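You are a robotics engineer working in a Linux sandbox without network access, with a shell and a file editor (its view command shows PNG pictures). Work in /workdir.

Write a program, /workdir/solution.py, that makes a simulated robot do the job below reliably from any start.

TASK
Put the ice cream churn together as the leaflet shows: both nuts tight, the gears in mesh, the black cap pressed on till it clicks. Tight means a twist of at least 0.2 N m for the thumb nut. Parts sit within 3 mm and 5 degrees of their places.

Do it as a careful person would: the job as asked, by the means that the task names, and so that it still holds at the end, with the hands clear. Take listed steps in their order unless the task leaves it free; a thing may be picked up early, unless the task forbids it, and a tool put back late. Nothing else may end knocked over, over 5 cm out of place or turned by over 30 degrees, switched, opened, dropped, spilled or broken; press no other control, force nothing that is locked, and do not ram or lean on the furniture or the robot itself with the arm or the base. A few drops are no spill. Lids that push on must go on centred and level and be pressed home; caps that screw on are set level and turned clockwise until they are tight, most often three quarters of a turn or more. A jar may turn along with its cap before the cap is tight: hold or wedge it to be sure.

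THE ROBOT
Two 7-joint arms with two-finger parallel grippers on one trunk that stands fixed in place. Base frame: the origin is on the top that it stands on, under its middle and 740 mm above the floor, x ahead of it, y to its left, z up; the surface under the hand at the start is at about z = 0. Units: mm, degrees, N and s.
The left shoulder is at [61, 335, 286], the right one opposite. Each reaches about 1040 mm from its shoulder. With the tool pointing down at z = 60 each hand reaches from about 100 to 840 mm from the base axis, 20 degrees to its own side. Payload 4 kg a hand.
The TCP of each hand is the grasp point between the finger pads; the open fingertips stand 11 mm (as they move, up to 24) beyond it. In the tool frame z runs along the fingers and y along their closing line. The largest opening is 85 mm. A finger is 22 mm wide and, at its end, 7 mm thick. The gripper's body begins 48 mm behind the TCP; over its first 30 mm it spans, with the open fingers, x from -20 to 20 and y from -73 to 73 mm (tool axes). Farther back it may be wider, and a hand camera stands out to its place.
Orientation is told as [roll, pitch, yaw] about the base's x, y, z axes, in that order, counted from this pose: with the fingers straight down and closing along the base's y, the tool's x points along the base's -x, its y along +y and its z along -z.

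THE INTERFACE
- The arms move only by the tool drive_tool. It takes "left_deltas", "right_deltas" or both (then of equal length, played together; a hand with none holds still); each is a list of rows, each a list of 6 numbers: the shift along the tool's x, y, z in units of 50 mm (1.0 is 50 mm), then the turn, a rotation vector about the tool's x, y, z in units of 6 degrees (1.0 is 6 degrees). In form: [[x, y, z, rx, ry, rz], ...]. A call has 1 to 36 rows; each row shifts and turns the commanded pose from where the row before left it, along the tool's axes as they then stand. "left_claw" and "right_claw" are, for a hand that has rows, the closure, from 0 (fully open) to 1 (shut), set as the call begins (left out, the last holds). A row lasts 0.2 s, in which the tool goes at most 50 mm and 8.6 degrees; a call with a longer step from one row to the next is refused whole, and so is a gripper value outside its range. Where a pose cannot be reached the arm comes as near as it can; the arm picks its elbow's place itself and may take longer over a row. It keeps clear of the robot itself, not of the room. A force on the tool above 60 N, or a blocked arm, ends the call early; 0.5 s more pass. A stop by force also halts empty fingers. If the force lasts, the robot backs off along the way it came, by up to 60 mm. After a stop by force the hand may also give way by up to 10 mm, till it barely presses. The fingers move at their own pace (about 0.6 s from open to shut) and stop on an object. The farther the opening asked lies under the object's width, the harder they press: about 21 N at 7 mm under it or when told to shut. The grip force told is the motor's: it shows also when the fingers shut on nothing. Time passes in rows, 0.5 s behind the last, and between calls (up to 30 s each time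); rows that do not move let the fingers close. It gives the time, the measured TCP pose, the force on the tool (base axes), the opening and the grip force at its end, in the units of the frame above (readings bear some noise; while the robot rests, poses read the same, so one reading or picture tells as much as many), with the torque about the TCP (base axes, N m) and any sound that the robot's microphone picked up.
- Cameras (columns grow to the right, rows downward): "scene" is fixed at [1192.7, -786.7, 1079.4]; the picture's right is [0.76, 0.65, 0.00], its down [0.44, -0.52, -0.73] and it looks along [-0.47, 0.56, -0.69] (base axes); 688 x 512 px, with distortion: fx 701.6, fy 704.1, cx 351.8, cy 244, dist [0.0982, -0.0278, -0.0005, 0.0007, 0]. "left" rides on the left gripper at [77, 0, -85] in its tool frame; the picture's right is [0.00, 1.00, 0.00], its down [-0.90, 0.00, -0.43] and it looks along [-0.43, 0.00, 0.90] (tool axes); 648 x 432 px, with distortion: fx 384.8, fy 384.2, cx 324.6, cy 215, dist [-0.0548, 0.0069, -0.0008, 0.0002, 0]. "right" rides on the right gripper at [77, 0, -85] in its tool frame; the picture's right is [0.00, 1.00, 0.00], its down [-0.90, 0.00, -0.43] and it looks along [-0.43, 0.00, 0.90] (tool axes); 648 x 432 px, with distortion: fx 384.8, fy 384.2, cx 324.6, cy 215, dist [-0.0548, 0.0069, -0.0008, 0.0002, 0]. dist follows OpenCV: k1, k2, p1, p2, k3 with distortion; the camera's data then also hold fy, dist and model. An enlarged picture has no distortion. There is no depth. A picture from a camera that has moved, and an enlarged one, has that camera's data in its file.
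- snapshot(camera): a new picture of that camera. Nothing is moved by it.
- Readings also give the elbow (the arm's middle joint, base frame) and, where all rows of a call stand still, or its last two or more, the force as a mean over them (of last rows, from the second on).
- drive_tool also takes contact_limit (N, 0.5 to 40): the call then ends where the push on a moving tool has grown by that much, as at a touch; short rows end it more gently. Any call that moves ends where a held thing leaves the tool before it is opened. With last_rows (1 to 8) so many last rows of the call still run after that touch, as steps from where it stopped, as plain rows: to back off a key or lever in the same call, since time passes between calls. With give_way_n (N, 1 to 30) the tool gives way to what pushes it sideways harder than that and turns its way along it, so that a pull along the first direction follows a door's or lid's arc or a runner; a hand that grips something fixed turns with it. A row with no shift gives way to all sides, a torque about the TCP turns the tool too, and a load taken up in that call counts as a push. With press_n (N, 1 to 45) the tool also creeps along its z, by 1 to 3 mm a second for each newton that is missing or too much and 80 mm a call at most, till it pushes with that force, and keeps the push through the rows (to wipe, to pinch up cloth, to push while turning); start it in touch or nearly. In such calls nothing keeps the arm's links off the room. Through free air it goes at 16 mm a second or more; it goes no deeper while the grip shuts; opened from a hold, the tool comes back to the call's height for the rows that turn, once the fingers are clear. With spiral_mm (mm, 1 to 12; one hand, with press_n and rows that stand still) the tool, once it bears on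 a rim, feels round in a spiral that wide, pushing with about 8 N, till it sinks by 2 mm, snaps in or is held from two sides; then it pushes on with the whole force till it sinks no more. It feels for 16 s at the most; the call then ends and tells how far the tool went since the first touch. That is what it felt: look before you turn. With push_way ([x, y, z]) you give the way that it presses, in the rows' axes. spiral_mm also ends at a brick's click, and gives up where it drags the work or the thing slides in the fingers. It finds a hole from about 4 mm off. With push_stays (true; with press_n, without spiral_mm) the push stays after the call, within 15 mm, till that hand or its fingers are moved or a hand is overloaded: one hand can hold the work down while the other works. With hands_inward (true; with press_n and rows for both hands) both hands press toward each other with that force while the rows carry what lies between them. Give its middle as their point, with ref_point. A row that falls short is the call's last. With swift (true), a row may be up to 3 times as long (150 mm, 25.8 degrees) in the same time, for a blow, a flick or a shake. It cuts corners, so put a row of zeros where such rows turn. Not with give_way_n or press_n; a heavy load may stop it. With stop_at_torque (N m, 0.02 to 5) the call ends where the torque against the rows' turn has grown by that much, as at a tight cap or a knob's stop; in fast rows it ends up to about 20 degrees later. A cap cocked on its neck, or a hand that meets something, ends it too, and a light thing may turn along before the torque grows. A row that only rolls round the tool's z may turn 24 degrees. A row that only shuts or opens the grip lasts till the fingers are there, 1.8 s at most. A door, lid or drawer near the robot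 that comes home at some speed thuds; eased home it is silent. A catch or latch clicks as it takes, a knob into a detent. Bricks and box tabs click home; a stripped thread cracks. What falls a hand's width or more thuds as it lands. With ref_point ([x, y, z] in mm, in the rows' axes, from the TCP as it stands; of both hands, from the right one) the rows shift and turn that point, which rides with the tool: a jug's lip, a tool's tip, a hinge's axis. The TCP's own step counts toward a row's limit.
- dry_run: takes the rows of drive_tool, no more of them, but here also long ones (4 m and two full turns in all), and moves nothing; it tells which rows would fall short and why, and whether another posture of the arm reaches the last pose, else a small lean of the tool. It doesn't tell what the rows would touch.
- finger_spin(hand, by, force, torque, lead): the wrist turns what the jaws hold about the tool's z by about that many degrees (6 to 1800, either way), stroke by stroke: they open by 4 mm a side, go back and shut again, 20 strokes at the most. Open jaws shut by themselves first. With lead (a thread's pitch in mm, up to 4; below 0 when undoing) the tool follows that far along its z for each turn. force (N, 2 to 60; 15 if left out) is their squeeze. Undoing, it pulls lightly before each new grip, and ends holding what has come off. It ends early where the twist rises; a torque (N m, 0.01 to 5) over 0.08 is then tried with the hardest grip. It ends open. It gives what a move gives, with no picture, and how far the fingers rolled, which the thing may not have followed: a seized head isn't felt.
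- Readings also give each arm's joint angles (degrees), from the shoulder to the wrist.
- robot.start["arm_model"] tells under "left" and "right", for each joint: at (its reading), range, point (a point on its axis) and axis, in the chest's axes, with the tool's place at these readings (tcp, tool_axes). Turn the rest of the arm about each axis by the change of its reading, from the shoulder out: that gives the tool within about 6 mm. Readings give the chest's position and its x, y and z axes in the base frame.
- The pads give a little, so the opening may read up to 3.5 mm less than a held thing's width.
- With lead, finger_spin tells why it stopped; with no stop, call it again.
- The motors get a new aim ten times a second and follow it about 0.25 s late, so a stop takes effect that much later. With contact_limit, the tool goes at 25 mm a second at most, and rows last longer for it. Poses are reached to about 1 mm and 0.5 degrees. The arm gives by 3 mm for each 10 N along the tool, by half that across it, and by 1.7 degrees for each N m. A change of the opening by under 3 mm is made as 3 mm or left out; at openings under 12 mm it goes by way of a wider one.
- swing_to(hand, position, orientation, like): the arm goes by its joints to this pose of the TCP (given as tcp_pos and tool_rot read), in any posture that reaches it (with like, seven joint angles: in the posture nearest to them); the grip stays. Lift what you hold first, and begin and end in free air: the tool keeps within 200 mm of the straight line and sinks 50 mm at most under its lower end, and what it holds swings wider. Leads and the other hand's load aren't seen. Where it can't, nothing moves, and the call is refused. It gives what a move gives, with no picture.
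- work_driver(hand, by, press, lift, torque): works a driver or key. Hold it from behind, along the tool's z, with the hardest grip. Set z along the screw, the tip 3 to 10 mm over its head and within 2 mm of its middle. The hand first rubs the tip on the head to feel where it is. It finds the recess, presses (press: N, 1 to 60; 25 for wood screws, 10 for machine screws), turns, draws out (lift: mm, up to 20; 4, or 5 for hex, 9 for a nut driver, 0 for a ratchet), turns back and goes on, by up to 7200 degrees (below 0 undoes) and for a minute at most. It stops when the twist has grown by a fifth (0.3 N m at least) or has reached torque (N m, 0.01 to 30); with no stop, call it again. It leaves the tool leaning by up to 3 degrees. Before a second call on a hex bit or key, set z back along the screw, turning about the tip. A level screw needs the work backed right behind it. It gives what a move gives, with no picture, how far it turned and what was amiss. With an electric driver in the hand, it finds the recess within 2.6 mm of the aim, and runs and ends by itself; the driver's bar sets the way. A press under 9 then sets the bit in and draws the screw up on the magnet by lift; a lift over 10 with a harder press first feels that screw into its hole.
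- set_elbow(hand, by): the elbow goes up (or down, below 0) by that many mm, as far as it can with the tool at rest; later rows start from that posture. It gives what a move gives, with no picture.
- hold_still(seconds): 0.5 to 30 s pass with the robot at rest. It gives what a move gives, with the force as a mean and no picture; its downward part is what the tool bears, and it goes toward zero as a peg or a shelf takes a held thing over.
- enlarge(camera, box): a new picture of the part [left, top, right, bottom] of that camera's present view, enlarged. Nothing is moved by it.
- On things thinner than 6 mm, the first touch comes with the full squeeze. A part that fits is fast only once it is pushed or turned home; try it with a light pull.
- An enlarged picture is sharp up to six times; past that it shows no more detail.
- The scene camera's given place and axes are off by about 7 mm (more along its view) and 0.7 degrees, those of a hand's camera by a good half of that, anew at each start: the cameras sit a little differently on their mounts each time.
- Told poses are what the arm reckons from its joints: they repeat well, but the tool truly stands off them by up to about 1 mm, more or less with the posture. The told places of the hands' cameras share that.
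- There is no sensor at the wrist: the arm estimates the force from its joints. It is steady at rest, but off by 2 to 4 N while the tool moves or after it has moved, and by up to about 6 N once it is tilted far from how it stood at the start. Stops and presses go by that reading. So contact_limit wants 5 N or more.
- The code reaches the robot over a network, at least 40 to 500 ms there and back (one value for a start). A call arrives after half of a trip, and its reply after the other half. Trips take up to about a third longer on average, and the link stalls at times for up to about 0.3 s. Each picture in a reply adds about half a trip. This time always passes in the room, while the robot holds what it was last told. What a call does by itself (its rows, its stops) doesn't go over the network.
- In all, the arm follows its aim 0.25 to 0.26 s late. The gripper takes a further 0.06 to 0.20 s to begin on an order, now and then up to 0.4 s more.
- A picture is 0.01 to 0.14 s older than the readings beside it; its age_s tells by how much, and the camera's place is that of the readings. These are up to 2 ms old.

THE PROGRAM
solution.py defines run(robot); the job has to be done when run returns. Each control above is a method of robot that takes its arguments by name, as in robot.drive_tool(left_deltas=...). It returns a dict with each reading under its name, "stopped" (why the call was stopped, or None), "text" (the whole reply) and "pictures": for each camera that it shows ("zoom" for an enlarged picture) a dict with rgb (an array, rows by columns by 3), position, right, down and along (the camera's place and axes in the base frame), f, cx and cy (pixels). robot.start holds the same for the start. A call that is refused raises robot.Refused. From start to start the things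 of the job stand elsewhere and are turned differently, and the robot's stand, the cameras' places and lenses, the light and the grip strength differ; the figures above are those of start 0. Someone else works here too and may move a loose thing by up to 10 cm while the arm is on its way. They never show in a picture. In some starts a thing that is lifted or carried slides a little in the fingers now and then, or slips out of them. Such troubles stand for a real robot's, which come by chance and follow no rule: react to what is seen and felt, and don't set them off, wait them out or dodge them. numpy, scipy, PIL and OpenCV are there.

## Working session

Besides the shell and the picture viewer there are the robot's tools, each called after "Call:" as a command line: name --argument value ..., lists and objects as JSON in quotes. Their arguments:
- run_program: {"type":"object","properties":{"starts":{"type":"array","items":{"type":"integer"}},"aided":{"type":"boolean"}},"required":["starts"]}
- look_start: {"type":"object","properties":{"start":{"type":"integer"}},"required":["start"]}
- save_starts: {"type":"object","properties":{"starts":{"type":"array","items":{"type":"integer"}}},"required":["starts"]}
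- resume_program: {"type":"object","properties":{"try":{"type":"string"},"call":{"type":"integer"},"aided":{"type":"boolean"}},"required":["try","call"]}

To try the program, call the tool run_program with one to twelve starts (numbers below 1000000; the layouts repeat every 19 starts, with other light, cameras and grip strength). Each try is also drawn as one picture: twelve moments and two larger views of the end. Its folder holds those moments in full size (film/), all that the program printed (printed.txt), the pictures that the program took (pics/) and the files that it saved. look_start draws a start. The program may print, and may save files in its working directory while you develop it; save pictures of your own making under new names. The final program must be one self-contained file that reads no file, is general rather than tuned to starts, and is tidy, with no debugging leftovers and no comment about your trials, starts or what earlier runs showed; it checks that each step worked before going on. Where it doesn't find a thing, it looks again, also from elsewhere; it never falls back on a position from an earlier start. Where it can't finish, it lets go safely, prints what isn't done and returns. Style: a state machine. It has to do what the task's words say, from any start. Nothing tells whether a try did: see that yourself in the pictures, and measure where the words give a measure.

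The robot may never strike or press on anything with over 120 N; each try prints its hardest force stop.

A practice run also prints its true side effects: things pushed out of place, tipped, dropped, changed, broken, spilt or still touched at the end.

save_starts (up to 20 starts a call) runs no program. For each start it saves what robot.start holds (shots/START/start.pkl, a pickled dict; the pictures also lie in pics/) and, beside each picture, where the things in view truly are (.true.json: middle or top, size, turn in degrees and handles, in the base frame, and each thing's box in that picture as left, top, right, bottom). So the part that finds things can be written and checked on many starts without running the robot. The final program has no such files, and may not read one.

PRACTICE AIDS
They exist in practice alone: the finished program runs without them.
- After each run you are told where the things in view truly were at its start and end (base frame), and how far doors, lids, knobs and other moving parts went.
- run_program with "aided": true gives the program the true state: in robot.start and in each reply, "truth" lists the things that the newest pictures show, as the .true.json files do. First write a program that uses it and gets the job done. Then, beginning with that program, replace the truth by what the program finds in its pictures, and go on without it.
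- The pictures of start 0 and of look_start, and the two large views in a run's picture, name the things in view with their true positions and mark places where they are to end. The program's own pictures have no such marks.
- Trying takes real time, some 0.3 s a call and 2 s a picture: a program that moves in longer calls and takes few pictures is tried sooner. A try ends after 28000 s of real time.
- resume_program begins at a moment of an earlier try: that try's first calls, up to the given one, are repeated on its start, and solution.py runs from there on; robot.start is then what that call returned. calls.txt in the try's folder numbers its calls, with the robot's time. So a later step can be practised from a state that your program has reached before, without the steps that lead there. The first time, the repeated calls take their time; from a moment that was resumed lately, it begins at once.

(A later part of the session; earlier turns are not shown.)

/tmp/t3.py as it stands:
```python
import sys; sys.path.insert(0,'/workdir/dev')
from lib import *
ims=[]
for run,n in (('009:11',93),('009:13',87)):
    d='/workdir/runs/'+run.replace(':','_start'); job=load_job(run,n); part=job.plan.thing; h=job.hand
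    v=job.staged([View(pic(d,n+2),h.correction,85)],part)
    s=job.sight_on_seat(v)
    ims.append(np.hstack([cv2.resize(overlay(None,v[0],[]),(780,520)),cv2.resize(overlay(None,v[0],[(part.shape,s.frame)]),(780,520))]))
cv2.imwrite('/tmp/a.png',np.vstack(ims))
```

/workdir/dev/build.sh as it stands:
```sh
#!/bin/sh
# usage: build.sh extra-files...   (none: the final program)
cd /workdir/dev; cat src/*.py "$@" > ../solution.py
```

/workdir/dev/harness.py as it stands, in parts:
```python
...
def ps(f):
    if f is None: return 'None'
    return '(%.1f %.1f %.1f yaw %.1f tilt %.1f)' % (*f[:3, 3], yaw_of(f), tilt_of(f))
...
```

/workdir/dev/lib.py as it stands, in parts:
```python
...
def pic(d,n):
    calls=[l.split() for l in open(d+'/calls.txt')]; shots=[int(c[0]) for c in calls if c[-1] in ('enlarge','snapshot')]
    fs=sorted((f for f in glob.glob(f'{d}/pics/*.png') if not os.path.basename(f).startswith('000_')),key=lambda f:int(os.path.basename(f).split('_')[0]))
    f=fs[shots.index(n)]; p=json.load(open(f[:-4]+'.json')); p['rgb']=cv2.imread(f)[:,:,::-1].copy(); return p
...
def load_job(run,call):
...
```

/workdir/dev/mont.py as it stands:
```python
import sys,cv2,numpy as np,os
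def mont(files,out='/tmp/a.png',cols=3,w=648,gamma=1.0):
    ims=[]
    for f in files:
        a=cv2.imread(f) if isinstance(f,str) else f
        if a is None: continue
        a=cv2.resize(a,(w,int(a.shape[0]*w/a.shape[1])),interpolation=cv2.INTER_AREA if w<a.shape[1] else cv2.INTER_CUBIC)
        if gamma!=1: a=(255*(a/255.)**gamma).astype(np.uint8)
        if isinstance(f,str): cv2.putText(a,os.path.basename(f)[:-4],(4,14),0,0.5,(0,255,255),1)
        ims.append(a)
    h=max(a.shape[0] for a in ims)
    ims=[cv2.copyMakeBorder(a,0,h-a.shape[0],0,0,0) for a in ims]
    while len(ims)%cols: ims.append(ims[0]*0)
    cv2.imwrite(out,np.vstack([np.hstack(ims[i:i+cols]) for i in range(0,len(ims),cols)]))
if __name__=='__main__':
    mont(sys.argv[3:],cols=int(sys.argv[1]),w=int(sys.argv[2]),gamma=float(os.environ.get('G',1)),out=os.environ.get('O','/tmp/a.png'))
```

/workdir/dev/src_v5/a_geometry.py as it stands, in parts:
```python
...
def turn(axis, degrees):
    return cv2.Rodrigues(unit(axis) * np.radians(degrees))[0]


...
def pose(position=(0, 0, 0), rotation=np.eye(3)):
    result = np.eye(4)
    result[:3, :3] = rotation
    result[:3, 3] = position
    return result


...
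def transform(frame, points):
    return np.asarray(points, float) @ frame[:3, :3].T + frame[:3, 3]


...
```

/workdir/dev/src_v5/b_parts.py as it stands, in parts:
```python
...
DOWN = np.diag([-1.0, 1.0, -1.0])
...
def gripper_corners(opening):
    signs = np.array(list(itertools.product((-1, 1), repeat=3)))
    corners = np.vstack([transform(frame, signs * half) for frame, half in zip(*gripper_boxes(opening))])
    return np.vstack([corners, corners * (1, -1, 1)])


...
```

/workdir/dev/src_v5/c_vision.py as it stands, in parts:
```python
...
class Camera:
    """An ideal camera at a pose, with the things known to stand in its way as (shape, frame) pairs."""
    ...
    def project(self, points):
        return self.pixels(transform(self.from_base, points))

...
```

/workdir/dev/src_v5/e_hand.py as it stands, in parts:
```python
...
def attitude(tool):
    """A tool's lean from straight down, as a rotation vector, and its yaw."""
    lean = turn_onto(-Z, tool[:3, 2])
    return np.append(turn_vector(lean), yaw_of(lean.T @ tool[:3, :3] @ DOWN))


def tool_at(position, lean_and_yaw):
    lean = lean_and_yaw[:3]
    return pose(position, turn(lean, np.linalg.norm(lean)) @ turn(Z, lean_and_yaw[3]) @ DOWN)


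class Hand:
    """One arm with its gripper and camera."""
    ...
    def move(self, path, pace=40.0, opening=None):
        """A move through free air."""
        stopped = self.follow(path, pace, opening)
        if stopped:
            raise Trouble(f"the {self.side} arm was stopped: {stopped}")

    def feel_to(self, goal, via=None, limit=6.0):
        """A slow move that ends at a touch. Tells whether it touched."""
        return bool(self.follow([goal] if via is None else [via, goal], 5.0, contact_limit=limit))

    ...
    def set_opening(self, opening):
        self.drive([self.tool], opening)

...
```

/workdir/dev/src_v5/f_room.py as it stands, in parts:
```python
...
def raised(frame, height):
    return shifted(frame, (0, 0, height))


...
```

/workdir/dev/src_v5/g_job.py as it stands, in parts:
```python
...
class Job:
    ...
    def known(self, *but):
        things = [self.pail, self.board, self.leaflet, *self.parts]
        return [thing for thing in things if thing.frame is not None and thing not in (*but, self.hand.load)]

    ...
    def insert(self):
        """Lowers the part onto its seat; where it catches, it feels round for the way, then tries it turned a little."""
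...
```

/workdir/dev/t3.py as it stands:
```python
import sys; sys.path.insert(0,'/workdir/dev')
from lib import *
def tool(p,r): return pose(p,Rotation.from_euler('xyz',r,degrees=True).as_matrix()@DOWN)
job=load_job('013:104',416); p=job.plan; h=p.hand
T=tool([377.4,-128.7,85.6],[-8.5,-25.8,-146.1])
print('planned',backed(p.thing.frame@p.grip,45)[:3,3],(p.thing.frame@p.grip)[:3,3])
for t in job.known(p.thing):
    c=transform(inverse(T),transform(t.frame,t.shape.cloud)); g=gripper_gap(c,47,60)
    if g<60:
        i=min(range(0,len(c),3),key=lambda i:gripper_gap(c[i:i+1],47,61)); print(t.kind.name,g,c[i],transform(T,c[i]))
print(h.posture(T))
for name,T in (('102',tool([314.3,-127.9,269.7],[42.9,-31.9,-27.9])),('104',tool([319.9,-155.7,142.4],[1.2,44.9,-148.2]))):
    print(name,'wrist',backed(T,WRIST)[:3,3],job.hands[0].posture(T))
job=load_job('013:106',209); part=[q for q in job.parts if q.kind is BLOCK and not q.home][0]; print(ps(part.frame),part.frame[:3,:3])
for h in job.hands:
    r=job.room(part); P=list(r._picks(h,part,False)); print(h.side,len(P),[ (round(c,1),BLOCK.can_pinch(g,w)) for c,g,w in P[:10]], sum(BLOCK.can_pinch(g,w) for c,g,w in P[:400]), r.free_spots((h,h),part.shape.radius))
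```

Call:
run_program --starts '[0]'

```text
start 0: the program ran to its end; ended at 103 s after 49 calls; force stops 0; side effects: none; picture: runs/014_start0/film.png
truly, at the start (base frame, mm): steel canister middle [448.0, -375.0, 65.0], turned -102.0 degrees; freezer block middle [605.0, -105.0, 64.0], turned -90.0 degrees; freezer block middle [605.0, -193.0, 64.0], turned 90.0 degrees; freezer block middle [465.0, -115.0, 64.0], turned 90.0 degrees; freezer block middle [465.0, -183.0, 64.0], turned -90.0 degrees; churn paddle middle [445.0, 310.0, 94.0], turned 90.0 degrees; white canister lid middle [559.0, -295.0, 25.0], turned -84.0 degrees; red bridge middle [530.0, 221.0, 36.0], turned 0.0 degrees; small gear middle [673.0, 455.0, 17.0], turned 172.0 degrees; crank gear middle [695.0, 102.0, 28.0], turned -95.0 degrees; thumb nut middle [662.0, 214.0, 19.0], turned -30.0 degrees; thumb nut middle [497.0, 334.0, 19.0], turned -36.0 degrees; pin cap middle [397.0, 360.0, 20.0], turned 130.0 degrees; churn pail middle [500.0, 45.0, 95.0], turned 90.0 degrees; ice cream churn leaflet middle [236.0, 71.0, 133.0], turned 86.0 degrees; ice cream churn board middle [530.0, 45.0, 17.0], turned 90.0 degrees
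truly, at the end (base frame, mm): steel canister middle [448.0, -375.0, 65.0], turned -102.0 degrees; freezer block middle [605.0, -105.0, 64.0], turned -90.0 degrees; freezer block middle [605.0, -193.0, 64.0], turned 90.0 degrees; freezer block middle [465.0, -115.0, 64.0], turned 90.0 degrees; freezer block middle [465.0, -183.0, 64.0], turned -90.0 degrees; churn paddle middle [445.0, 310.0, 94.0], turned 90.0 degrees; white canister lid middle [559.0, -295.0, 25.0], turned -84.0 degrees; red bridge middle [530.0, 221.0, 36.0], turned 0.0 degrees; small gear middle [673.0, 455.0, 17.0], turned 172.0 degrees; crank gear middle [695.0, 102.0, 28.0], turned -95.0 degrees; thumb nut middle [662.0, 214.0, 19.0], turned -30.0 degrees; thumb nut middle [497.0, 334.0, 19.0], turned -36.0 degrees; pin cap middle [397.0, 360.0, 20.0], turned 130.0 degrees; churn pail middle [500.0, 45.0, 95.0], turned 90.0 degrees; ice cream churn leaflet middle [236.0, 71.0, 133.0], turned 86.0 degrees; ice cream churn board middle [530.0, 45.0, 17.0], turned 90.0 degrees
a 0 b 10 touch True z 77.0 d [ 0.985 -0.002  0.175] model 78.0 [ 1.5 -1.1  2. ] [0.0, 0.21, 0.02]
a 0 b 0 touch True z 97.3 d [1. 0. 0.] model 94.0 [ 1.9 -1.3  1.9] [-0.06, 0.17, 0.14]
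a 0 b 25 touch True z 43.8 d [0.906 0.004 0.423] model 50.2 [1.9 0.1 2.3] [0.17, 0.23, -0.2]
a 25 b 10 touch True z 73.4 d [0.893 0.414 0.175] model 76.5 [ 1.5 -0.5  2.1] [0.1, 0.11, 0.04]
a 45 b 10 touch True z 57.8 d [0.695 0.698 0.175] model 62.6 [ 2.7 -0.8  1.1] [0.08, 0.13, -0.03]
a 45 b 0 touch True z 79.2 d [0.706 0.708 0.005] model 78.0 [ 2.7 -2.2  1.4] [0.0, 0.06, 0.15]
a 60 b 5 touch True z 60.6 d [0.498 0.863 0.08 ] model 57.1 [ 1.1 -2.1  1.7] [-0.02, 0.17, 0.2]
a -25 b 10 touch True z 73.3 d [ 0.892 -0.418  0.173] model 76.6 [ 1.8 -1.6  2.3] [0.0, 0.17, 0.14]
a -45 b 10 touch True z 57.7 d [ 0.696 -0.697  0.173] model 62.9 [ 1.4 -1.6  1.9] [0.09, 0.16, 0.08]
a -45 b 0 touch True z 79.5 d [ 0.705 -0.71   0.001] model 78.2 [ 1.8 -0.4  2.6] [-0.02, 0.19, 0.03]
a -60 b 5 touch True z 59.6 d [ 0.5   -0.862  0.086] model 56.7 [ 2.1 -1.2  1.8] [0.01, 0.06, 0.05]
```

```bash
cd /workdir/dev; python3 t3.py; python3 lv.py 013:104 412 419 aj | cut -c1-300; cat ../runs/013_start104/printed.txt | tail -20; python3 - <<'EOF'
import sys; sys.path.insert(0,'/workdir/dev')
from lib import *
job=load_job('013:104',416)
for t in job.known(): print(t.kind.name, ps(t.frame), t.home)
ims=[pic('/workdir/runs/013_start104',n)['rgb'][:,:,::-1] for n in (414,416)]
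ims.append(cv2.imread('/workdir/runs/013_start104/film/08_1293s.png'))
cv2.imwrite('/tmp/a.png',np.hstack([cv2.resize(i,(648,int(648*i.shape[0]/i.shape[1])))[:432] for i in ims]))
EOF
```

```text
loaded 416 grasp
planned [ 369.54 -133.92   77.96] [ 347.58 -140.82   39.29]
pail 15.174414410530105 [ 90.77 -32.29 -82.69] [465.5  -45.74 124.03]
canister 53.60313586753388 [ 139.97  -44.7  -117.91] [511.57  -6.28 135.62]
freezer block 33.02789749926297 [123.75 -29.99 -76.53] [488.58 -31.88 103.87]
freezer block 43.49183295995547 [118.65 -50.84 -69.84] [471.45 -17.36 102.91]
lid 50.699869276613576 [ 136.12  -45.22 -120.72] [509.67  -7.43 139.86]
bridge 17.410980353270702 [  71.25  -34.41 -112.82] [463.11 -50.19 159.62]
thumb nut 19.332644501039322 [  60.08  -47.39 -134.88] [458.   -42.09 185.85]
(array(521.58), np.float64(71.11662147764885), np.float64(7.312860999576975), array([ 318.94, -196.11,  585.18]))
102 wrist [ 109.83 -258.03  462.18] (array(621.), np.float64(96.32425714517503), np.float64(-103.50784658662214), array([ 85.51,  33.28, 577.63]))
104 wrist [ 130.85 -265.29  361.58] (array(609.46), np.float64(81.40016929693545), np.float64(130.02334853105154), array([100.07,  -3.27, 532.41]))
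loaded 209 drag
(485.4 -240.5 24.2 yaw 13.3 tilt 89.7) [[ 0.06 -0.99 -0.16]
 [ 0.01 -0.16  0.99]
 [-1.   -0.06  0.  ]]
left 384 [(np.float64(3.3), False), (np.float64(3.3), False), (np.float64(3.3), False), (np.float64(3.4), False), (np.float64(3.4), False), (np.float64(3.4), False), (np.float64(3.4), False), (np.float64(3.5), False), (np.float64(3.5), False), (np.float64(3.6), False)] 65 [array([ 470.73, -235.09,   11.  ]), array([ 510.97, -294.93,   11.  ]), array([ 550.73, -234.77,   11.  ])]
right 547 [(np.float64(3.2), False), (np.float64(3.2), False), (np.float64(3.2), False), (np.float64(3.2), False), (np.float64(3.2), False), (np.float64(3.2), False), (np.float64(3.2), False), (np.float64(3.3), False), (np.float64(3.3), False), (np.float64(3.3), False)] 46 [array([ 510.97, -294.93,   11.  ]), array([ 570.81, -254.69,   11.  ]), array([ 471.21, -355.09,   11.  ])]
412 1302s RECOG 170_412_recog_thumbnut [336.66 -144.31 21.94] match 0.75 len 223 merit 179 (329.9 -148.6 22.1 yaw -60.5 tilt 90.1)
412 1302s STATE choose thumb nut
412 1302s TRUTH [(thumb nut [337.0 -145.0 23.0] -60.0 90) (thumb nut [465.0 -31.0 178.0] 32.0 0)]
412 1302s STATE approach plan right thumb nut REST from (329.9 -148.6 22.1 yaw -60.5 tilt 90.1) lean 31 grip [-12.3 -12.3 20.05] goal (478.1 -144.3 13.7 yaw 90.0 tilt 0.0)
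413 1311s {n9 claw 0.45} [371.0 -133.4 171.9] [-7.8 -30.1 -146.3] [0.5 -0.5 -0.2] 47.1 j [86.4 4.1] 
415 1314s {n7} [377.4 -129.0 86.3] [-8.3 -26.4 -146.1] [3.6 1.5 18.1] 47.1 j [71.2 5.7] 
416 1314s TRACK 171 thumbnut match 0.88 len 119 (329.1 -148.9 22.0 yaw -60.3 tilt 90.0) d=[-0.81 -0.23 -0.07] r=[0.64 0.21 0.03]
416 1314s STATE grasp thumb nut
417 1317s {n15 contact_limit: 6.0} [377.4 -128.7 85.6] [-8.5 -25.8 -146.1] [-0.7 -0.4 -0.5] 47.1 j [70.5 5.9] TOUCH 
417 1317s TROUBLE grasp the fingers met something on the way to the thumb nut
417 1317s STATE recover thumb nut
418 1319s {n8} [397.7 -123.2 125.3] [-8.3 -26.1 -146.2] [0.9 -0.5 -0.4] 47.1 j [78.7 5.5] 
418 1319s STATE choose thumb nut
418 1319s TRUTH [(thumb nut [337.0 -145.0 23.0] -60.0 90) (thumb nut [465.0 -31.0 178.0] 32.0 0)]
418 1319s STATE survey thumb nut
419 1324s {n19} [301.2 -58.0 379.8] [-0.4 -0.3 -45.0] [0.2 0.1 -1.0] 47.1 j [88.1 81.6] 
carry: forced drop
carry: forced drop
grasp: the fingers met something on the way to the thumb nut
grasp: the fingers met something on the way to the thumb nut
grasp: the fingers met something on the way to the thumb nut
grasp: the fingers met something on the way to the thumb nut
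grasp: the thumb nut slipped out of the fingers
approach: the thumb nut isn't where it was
carry: forced drop
carry: forced drop
carry: the left arm can't reach
carry: the left arm can't reach
The churn is put together.
loaded 416 grasp
pail (526.6 31.8 10.4 yaw 44.9 tilt 0.0) False
board (527.6 32.4 11.2 yaw 45.0 tilt 0.0) False
leaflet (379.9 255.6 0.2 yaw 48.2 tilt 0.1) False
canister (527.3 32.6 20.6 yaw 44.5 tilt 0.1) True
freezer block (525.9 -29.7 20.8 yaw -90.6 tilt 0.1) True
freezer block (528.0 93.2 20.6 yaw 89.4 tilt 0.2) True
freezer block (588.4 31.1 23.0 yaw -1.1 tilt 0.0) True
freezer block (465.1 32.3 21.1 yaw -179.7 tilt 0.3) True
paddle (527.2 32.1 24.3 yaw 13.9 tilt 0.1) True
lid (527.2 32.9 128.9 yaw 29.1 tilt 0.1) True
bridge (525.8 31.4 160.0 yaw 44.6 tilt 0.2) True
thumb nut (329.1 -148.9 22.0 yaw -60.3 tilt 90.0) False
thumb nut (464.4 -30.9 170.8 yaw 2.0 tilt 0.1) True
small gear (498.7 170.4 11.4 yaw 78.2 tilt 0.4) False
crank gear (817.8 250.2 11.9 yaw 14.5 tilt 0.2) False
black cap (698.9 236.3 11.7 yaw -0.4 tilt 1.0) FalseTraceback (most recent call last):
  File "<stdin>", line 7, in <module>
    return _nx.concatenate(arrs, 1, dtype=dtype, casting=casting)
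           ~~~~~~~~~~~~~~~^^^^^^^^^^^^^^^^^^^^^^^^^^^^^^^^^^^^^^^
ValueError: all the input array dimensions except for the concatenation axis must match exactly, but along dimension 0, the array at index 0 has size 432 and the array at index 2 has size 405
```

View /tmp/a.png

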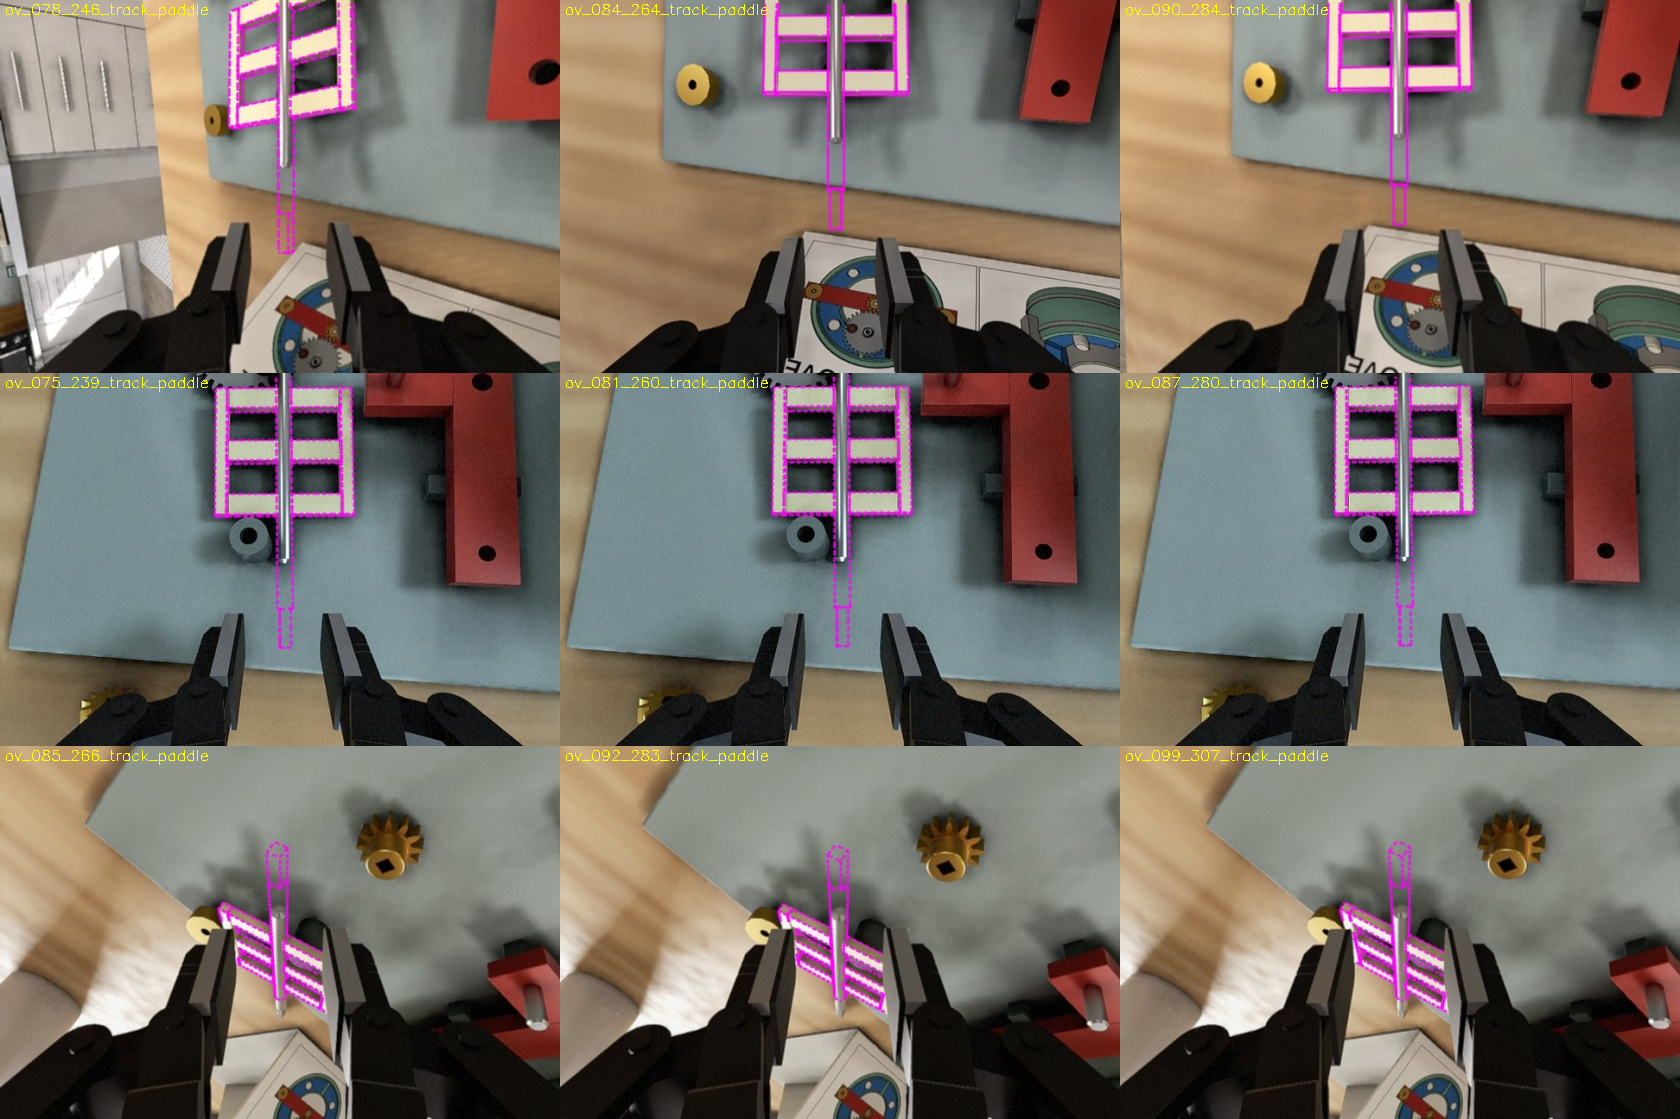

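```bash
cd /workdir/dev; cat > probe_wrist.py <<'EOF'

def run(robot):
    h = Hand(robot, "right")
    h.set_opening(0)
    sc = robot.start["pictures"]["scene"]
    cam = Camera(pose(sc["position"], np.column_stack([sc["right"], sc["down"], sc["along"]])), sc["f"], (sc["cx"], sc["cy"]), (688, 512))
    h.move([tool_at((600, -450, 200), np.zeros(4))])
    ims = []
    for yaw in (-30, 15, 60, 105, 150, -75):
        h.move([tool_at((600, -450, 100), np.array([0, 0, 0, (yaw + attitude(h.tool)[3]) / 2])), tool_at((600, -450, 100), np.array([0, 0, 0, yaw]))])
        u, v = cam.project(transform(h.tool, (0, 0, -110)))
        p = robot.enlarge(camera="scene", box=[int(u - 90), int(v - 90), int(u + 90), int(v + 90)])["pictures"]["zoom"]
        c = Camera(pose(p["position"], np.column_stack([p["right"], p["down"], p["along"]])), p["f"], (p["cx"], p["cy"]))
        im = np.ascontiguousarray(p["rgb"][:, :, ::-1])
        K = gripper_corners(0).reshape(-1, 8, 3)
        for box in K[[6, 8, 15, 17]]:
            q = c.project(transform(h.told, box)).round().astype(int)
            for i in range(8):
                for b in (1, 2, 4):
                    if not i & b: cv2.line(im, tuple(q[i]), tuple(q[i | b]), (255, 0, 255), 1)
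        ims.append(cv2.resize(im, (600, 600)))
    cv2.imwrite("wrist.png", np.vstack([np.hstack(ims[:3]), np.hstack(ims[3:])]))
    def tool(a, b, z):
        return pose((680, -560, z), turn(Y, -(90 - b)) @ DOWN @ turn(Z, -a))
    h.move([tool_at((600, -560, 300), np.zeros(4))])
    h.move([tool(0, 10, 200)])
    for a, b in ((45, 0), (45, -5), (45, -10), (60, 0), (60, -5), (75, 0), (90, 0), (-45, -5), (-60, 0), (-60, -5), (-90, 0), (0, -10), (0, -15)):
        h.move([tool(a, b, 190)])
        h.move([tool(a, b, 150)])
        t = h.feel_to(tool(a, b, 20))
        d = -h.told[2, :3]
        print("a", a, "b", b, "touch", t, "z %.1f" % h.told[2, 3], "d", np.round(d, 3), "model %.1f" % (gripper_corners(0) @ d).max(), h.force, h.reply["right_wrist_torque"])
        h.move([raised(h.tool, 190 - h.tool[2, 3])])
EOF
./build.sh probe_wrist.py
```

```text
(no output)
```

Call:
run_program --starts '[0]'

```text
start 0: the program crashed; ended at 26 s after 13 calls; force stops 0; side effects: none; picture: runs/015_start0/film.png
truly, at the start (base frame, mm): steel canister middle [448.0, -375.0, 65.0], turned -102.0 degrees; freezer block middle [605.0, -105.0, 64.0], turned -90.0 degrees; freezer block middle [605.0, -193.0, 64.0], turned 90.0 degrees; freezer block middle [465.0, -115.0, 64.0], turned 90.0 degrees; freezer block middle [465.0, -183.0, 64.0], turned -90.0 degrees; churn paddle middle [445.0, 310.0, 94.0], turned 90.0 degrees; white canister lid middle [559.0, -295.0, 25.0], turned -84.0 degrees; red bridge middle [530.0, 221.0, 36.0], turned 0.0 degrees; small gear middle [673.0, 455.0, 17.0], turned 172.0 degrees; crank gear middle [695.0, 102.0, 28.0], turned -95.0 degrees; thumb nut middle [662.0, 214.0, 19.0], turned -30.0 degrees; thumb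 nut middle [497.0, 334.0, 19.0], turned -36.0 degrees; pin cap middle [397.0, 360.0, 20.0], turned 130.0 degrees; churn pail middle [500.0, 45.0, 95.0], turned 90.0 degrees; ice cream churn leaflet middle [236.0, 71.0, 133.0], turned 86.0 degrees; ice cream churn board middle [530.0, 45.0, 17.0], turned 90.0 degrees
truly, at the end (base frame, mm): steel canister middle [448.0, -375.0, 65.0], turned -102.0 degrees; freezer block middle [605.0, -105.0, 64.0], turned -90.0 degrees; freezer block middle [605.0, -193.0, 64.0], turned 90.0 degrees; freezer block middle [465.0, -115.0, 64.0], turned 90.0 degrees; freezer block middle [465.0, -183.0, 64.0], turned -90.0 degrees; churn paddle middle [445.0, 310.0, 94.0], turned 90.0 degrees; white canister lid middle [559.0, -295.0, 25.0], turned -84.0 degrees; red bridge middle [530.0, 221.0, 36.0], turned 0.0 degrees; small gear middle [673.0, 455.0, 17.0], turned 172.0 degrees; crank gear middle [695.0, 102.0, 28.0], turned -95.0 degrees; thumb nut middle [662.0, 214.0, 19.0], turned -30.0 degrees; thumb nut middle [497.0, 334.0, 19.0], turned -36.0 degrees; pin cap middle [397.0, 360.0, 20.0], turned 130.0 degrees; churn pail middle [500.0, 45.0, 95.0], turned 90.0 degrees; ice cream churn leaflet middle [236.0, 71.0, 133.0], turned 86.0 degrees; ice cream churn board middle [530.0, 45.0, 17.0], turned 90.0 degrees
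Traceback (most recent call last):
  File "solution.py", line 2135, in run
    h.move([tool_at((600, -450, 100), np.array([0, 0, 0, (yaw + attitude(h.tool)[3]) / 2])), tool_at((600, -450, 100), np.array([0, 0, 0, yaw]))])
    ~~~~~~^^^^^^^^^^^^^^^^^^^^^^^^^^^^^^^^^^^^^^^^^^^^^^^^^^^^^^^^^^^^^^^^^^^^^^^^^^^^^^^^^^^^^^^^^^^^^^^^^^^^^^^^^^^^^^^^^^^^^^^^^^^^^^^^^^^^^^^^
  File "solution.py", line 1079, in move
    stopped = self.follow(path, pace, opening)
  File "solution.py", line 1075, in follow
    return self.drive(poses + [path[-1]], opening, **options)
           ~~~~~~~~~~^^^^^^^^^^^^^^^^^^^^^^^^^^^^^^^^^^^^^^^^
  File "solution.py", line 1061, in drive
    raise Trouble(f"the {self.side} arm can't reach")
<run_path>.Trouble: the right arm can't reach
```

```bash
cd /workdir/dev; sed -i 's/for yaw in (-30, 15, 60, 105, 150, -75):/for yaw in (0, -40, -80, -120, -160, -200):/; s/h.move(\[tool_at((600, -450, 100), np.array(\[0, 0, 0, (yaw + attitude(h.tool)\[3\]) \/ 2\])), /h.move([/' probe_wrist.py; sed -i 's/    h.move(\[tool_at((600, -560, 300), np.zeros(4))\])/    h.move([tool_at((600, -560, 300), np.array([0, 0, 0, -100])), tool_at((600, -560, 300), np.zeros(4))])/' probe_wrist.py; grep -n "h.move" probe_wrist.py; ./build.sh probe_wrist.py
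```

```text
7:    h.move([tool_at((600, -450, 200), np.zeros(4))])
10:        h.move([tool_at((600, -450, 100), np.array([0, 0, 0, yaw]))])
25:    h.move([tool_at((600, -560, 300), np.array([0, 0, 0, -100])), tool_at((600, -560, 300), np.zeros(4))])
26:    h.move([tool(0, 10, 200)])
28:        h.move([tool(a, b, 190)])
29:        h.move([tool(a, b, 150)])
33:        h.move([raised(h.tool, 190 - h.tool[2, 3])])
```

Call:
run_program --starts '[0]'

```text
start 0: the program crashed; ended at 12 s after 7 calls; force stops 0; side effects: none; picture: runs/016_start0/film.png
truly, at the start (base frame, mm): steel canister middle [448.0, -375.0, 65.0], turned -102.0 degrees; freezer block middle [605.0, -105.0, 64.0], turned -90.0 degrees; freezer block middle [605.0, -193.0, 64.0], turned 90.0 degrees; freezer block middle [465.0, -115.0, 64.0], turned 90.0 degrees; freezer block middle [465.0, -183.0, 64.0], turned -90.0 degrees; churn paddle middle [445.0, 310.0, 94.0], turned 90.0 degrees; white canister lid middle [559.0, -295.0, 25.0], turned -84.0 degrees; red bridge middle [530.0, 221.0, 36.0], turned 0.0 degrees; small gear middle [673.0, 455.0, 17.0], turned 172.0 degrees; crank gear middle [695.0, 102.0, 28.0], turned -95.0 degrees; thumb nut middle [662.0, 214.0, 19.0], turned -30.0 degrees; thumb nut middle [497.0, 334.0, 19.0], turned -36.0 degrees; pin cap middle [397.0, 360.0, 20.0], turned 130.0 degrees; churn pail middle [500.0, 45.0, 95.0], turned 90.0 degrees; ice cream churn leaflet middle [236.0, 71.0, 133.0], turned 86.0 degrees; ice cream churn board middle [530.0, 45.0, 17.0], turned 90.0 degrees
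truly, at the end (base frame, mm): steel canister middle [448.0, -375.0, 65.0], turned -102.0 degrees; freezer block middle [605.0, -105.0, 64.0], turned -90.0 degrees; freezer block middle [605.0, -193.0, 64.0], turned 90.0 degrees; freezer block middle [465.0, -115.0, 64.0], turned 90.0 degrees; freezer block middle [465.0, -183.0, 64.0], turned -90.0 degrees; churn paddle middle [445.0, 310.0, 94.0], turned 90.0 degrees; white canister lid middle [559.0, -295.0, 25.0], turned -84.0 degrees; red bridge middle [530.0, 221.0, 36.0], turned 0.0 degrees; small gear middle [673.0, 455.0, 17.0], turned 172.0 degrees; crank gear middle [695.0, 102.0, 28.0], turned -95.0 degrees; thumb nut middle [662.0, 214.0, 19.0], turned -30.0 degrees; thumb nut middle [497.0, 334.0, 19.0], turned -36.0 degrees; pin cap middle [397.0, 360.0, 20.0], turned 130.0 degrees; churn pail middle [500.0, 45.0, 95.0], turned 90.0 degrees; ice cream churn leaflet middle [236.0, 71.0, 133.0], turned 86.0 degrees; ice cream churn board middle [530.0, 45.0, 17.0], turned 90.0 degrees
Traceback (most recent call last):
  File "solution.py", line 2135, in run
    h.move([tool_at((600, -450, 100), np.array([0, 0, 0, yaw]))])
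    ~~~~~~^^^^^^^^^^^^^^^^^^^^^^^^^^^^^^^^^^^^^^^^^^^^^^^^^^^^^^^
  File "solution.py", line 1079, in move
    stopped = self.follow(path, pace, opening)
  File "solution.py", line 1075, in follow
    return self.drive(poses + [path[-1]], opening, **options)
           ~~~~~~~~~~^^^^^^^^^^^^^^^^^^^^^^^^^^^^^^^^^^^^^^^^
  File "solution.py", line 1061, in drive
    raise Trouble(f"the {self.side} arm can't reach")
<run_path>.Trouble: the right arm can't reach
```

```bash
cd /workdir/dev; sed -i 's/for yaw in (0, -40, -80, -120, -160, -200):/for yaw in (0, 45, 90, 135, 180, 225):/; s/np.array(\[0, 0, 0, -100\])/np.array([0, 0, 0, 110])/' probe_wrist.py; sed -i 's/(-45, -5), (-60, 0), (-60, -5), (-90, 0), /(-45, -5), (-60, 0), /' probe_wrist.py; python3 - <<'EOF'
s=open('/workdir/dev/probe_wrist.py').read()
s=s.replace('''        h.move([tool(a, b, 190)])
        h.move([tool(a, b, 150)])
''','''        try:
            h.move([tool(a, b, 190)])
            h.move([tool(a, b, 150)])
        except Trouble as e:
            print(a, b, e); continue
''')
open('/workdir/dev/probe_wrist.py','w').write(s)
EOF
./build.sh probe_wrist.py
```

```text
(no output)
```

Call:
run_program --starts '[0]'

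```text
start 0: the program ran to its end; ended at 135 s after 60 calls; force stops 0; side effects: none; picture: runs/017_start0/film.png
truly, at the start (base frame, mm): steel canister middle [448.0, -375.0, 65.0], turned -102.0 degrees; freezer block middle [605.0, -105.0, 64.0], turned -90.0 degrees; freezer block middle [605.0, -193.0, 64.0], turned 90.0 degrees; freezer block middle [465.0, -115.0, 64.0], turned 90.0 degrees; freezer block middle [465.0, -183.0, 64.0], turned -90.0 degrees; churn paddle middle [445.0, 310.0, 94.0], turned 90.0 degrees; white canister lid middle [559.0, -295.0, 25.0], turned -84.0 degrees; red bridge middle [530.0, 221.0, 36.0], turned 0.0 degrees; small gear middle [673.0, 455.0, 17.0], turned 172.0 degrees; crank gear middle [695.0, 102.0, 28.0], turned -95.0 degrees; thumb nut middle [662.0, 214.0, 19.0], turned -30.0 degrees; thumb nut middle [497.0, 334.0, 19.0], turned -36.0 degrees; pin cap middle [397.0, 360.0, 20.0], turned 130.0 degrees; churn pail middle [500.0, 45.0, 95.0], turned 90.0 degrees; ice cream churn leaflet middle [236.0, 71.0, 133.0], turned 86.0 degrees; ice cream churn board middle [530.0, 45.0, 17.0], turned 90.0 degrees
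truly, at the end (base frame, mm): steel canister middle [448.0, -375.0, 65.0], turned -102.0 degrees; freezer block middle [605.0, -105.0, 64.0], turned -90.0 degrees; freezer block middle [605.0, -193.0, 64.0], turned 90.0 degrees; freezer block middle [465.0, -115.0, 64.0], turned 90.0 degrees; freezer block middle [465.0, -183.0, 64.0], turned -90.0 degrees; churn paddle middle [445.0, 310.0, 94.0], turned 90.0 degrees; white canister lid middle [559.0, -295.0, 25.0], turned -84.0 degrees; red bridge middle [530.0, 221.0, 36.0], turned 0.0 degrees; small gear middle [673.0, 455.0, 17.0], turned 172.0 degrees; crank gear middle [695.0, 102.0, 28.0], turned -95.0 degrees; thumb nut middle [662.0, 214.0, 19.0], turned -30.0 degrees; thumb nut middle [497.0, 334.0, 19.0], turned -36.0 degrees; pin cap middle [397.0, 360.0, 20.0], turned 130.0 degrees; churn pail middle [500.0, 45.0, 95.0], turned 90.0 degrees; ice cream churn leaflet middle [236.0, 71.0, 133.0], turned 86.0 degrees; ice cream churn board middle [530.0, 45.0, 17.0], turned 90.0 degrees
a 45 b 0 touch True z 79.2 d [0.706 0.708 0.005] model 78.0 [ 3.2 -1.6  1.8] [-0.04, 0.08, 0.02]
a 45 b -5 touch True z 93.2 d [ 0.703  0.705 -0.088] model 99.2 [ 2.2 -2.4  1.2] [0.0, -0.03, 0.25]
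a 45 b -10 touch True z 105.6 d [ 0.696  0.697 -0.173] model 129.0 [ 3.5 -2.4  1.9] [-0.07, 0.02, 0.25]
a 60 b 0 touch True z 72.3 d [0.502 0.865 0.003] model 65.1 [ 3.  -1.3  1.9] [0.05, 0.13, -0.02]
a 60 b -5 touch True z 86.3 d [ 0.502  0.86  -0.09 ] model 97.9 [ 2.4 -2.2  2.1] [-0.26, 0.06, 0.19]
a 75 b 0 touch True z 62.9 d [ 0.254  0.967 -0.007] model 65.9 [ 1.9 -2.5  1.8] [-0.05, 0.11, 0.31]
a 90 b 0 touch True z 61.3 d [0.002 1.    0.005] model 63.7 [ 2.9 -1.1  2.3] [0.12, 0.26, 0.1]
a -45 b -5 touch True z 93.4 d [ 0.702 -0.706 -0.09 ] model 100.2 [ 2.1 -1.5  1.7] [0.02, 0.15, 0.01]
a -60 b 0 touch True z 72.4 d [ 0.5   -0.866  0.   ] model 65.6 [ 2.  -1.1  1.9] [-0.02, -0.05, 0.0]
a 0 b -10 touch True z 113.5 d [ 0.985  0.002 -0.172] model 114.1 [ 2.4 -2.6  1.4] [-0.04, 0.06, 0.4]
a 0 b -15 touch True z 121.7 d [ 0.965 -0.    -0.264] model 141.3 [ 2.5 -3.3  2.4] [-0.2, 0.08, 0.37]
```

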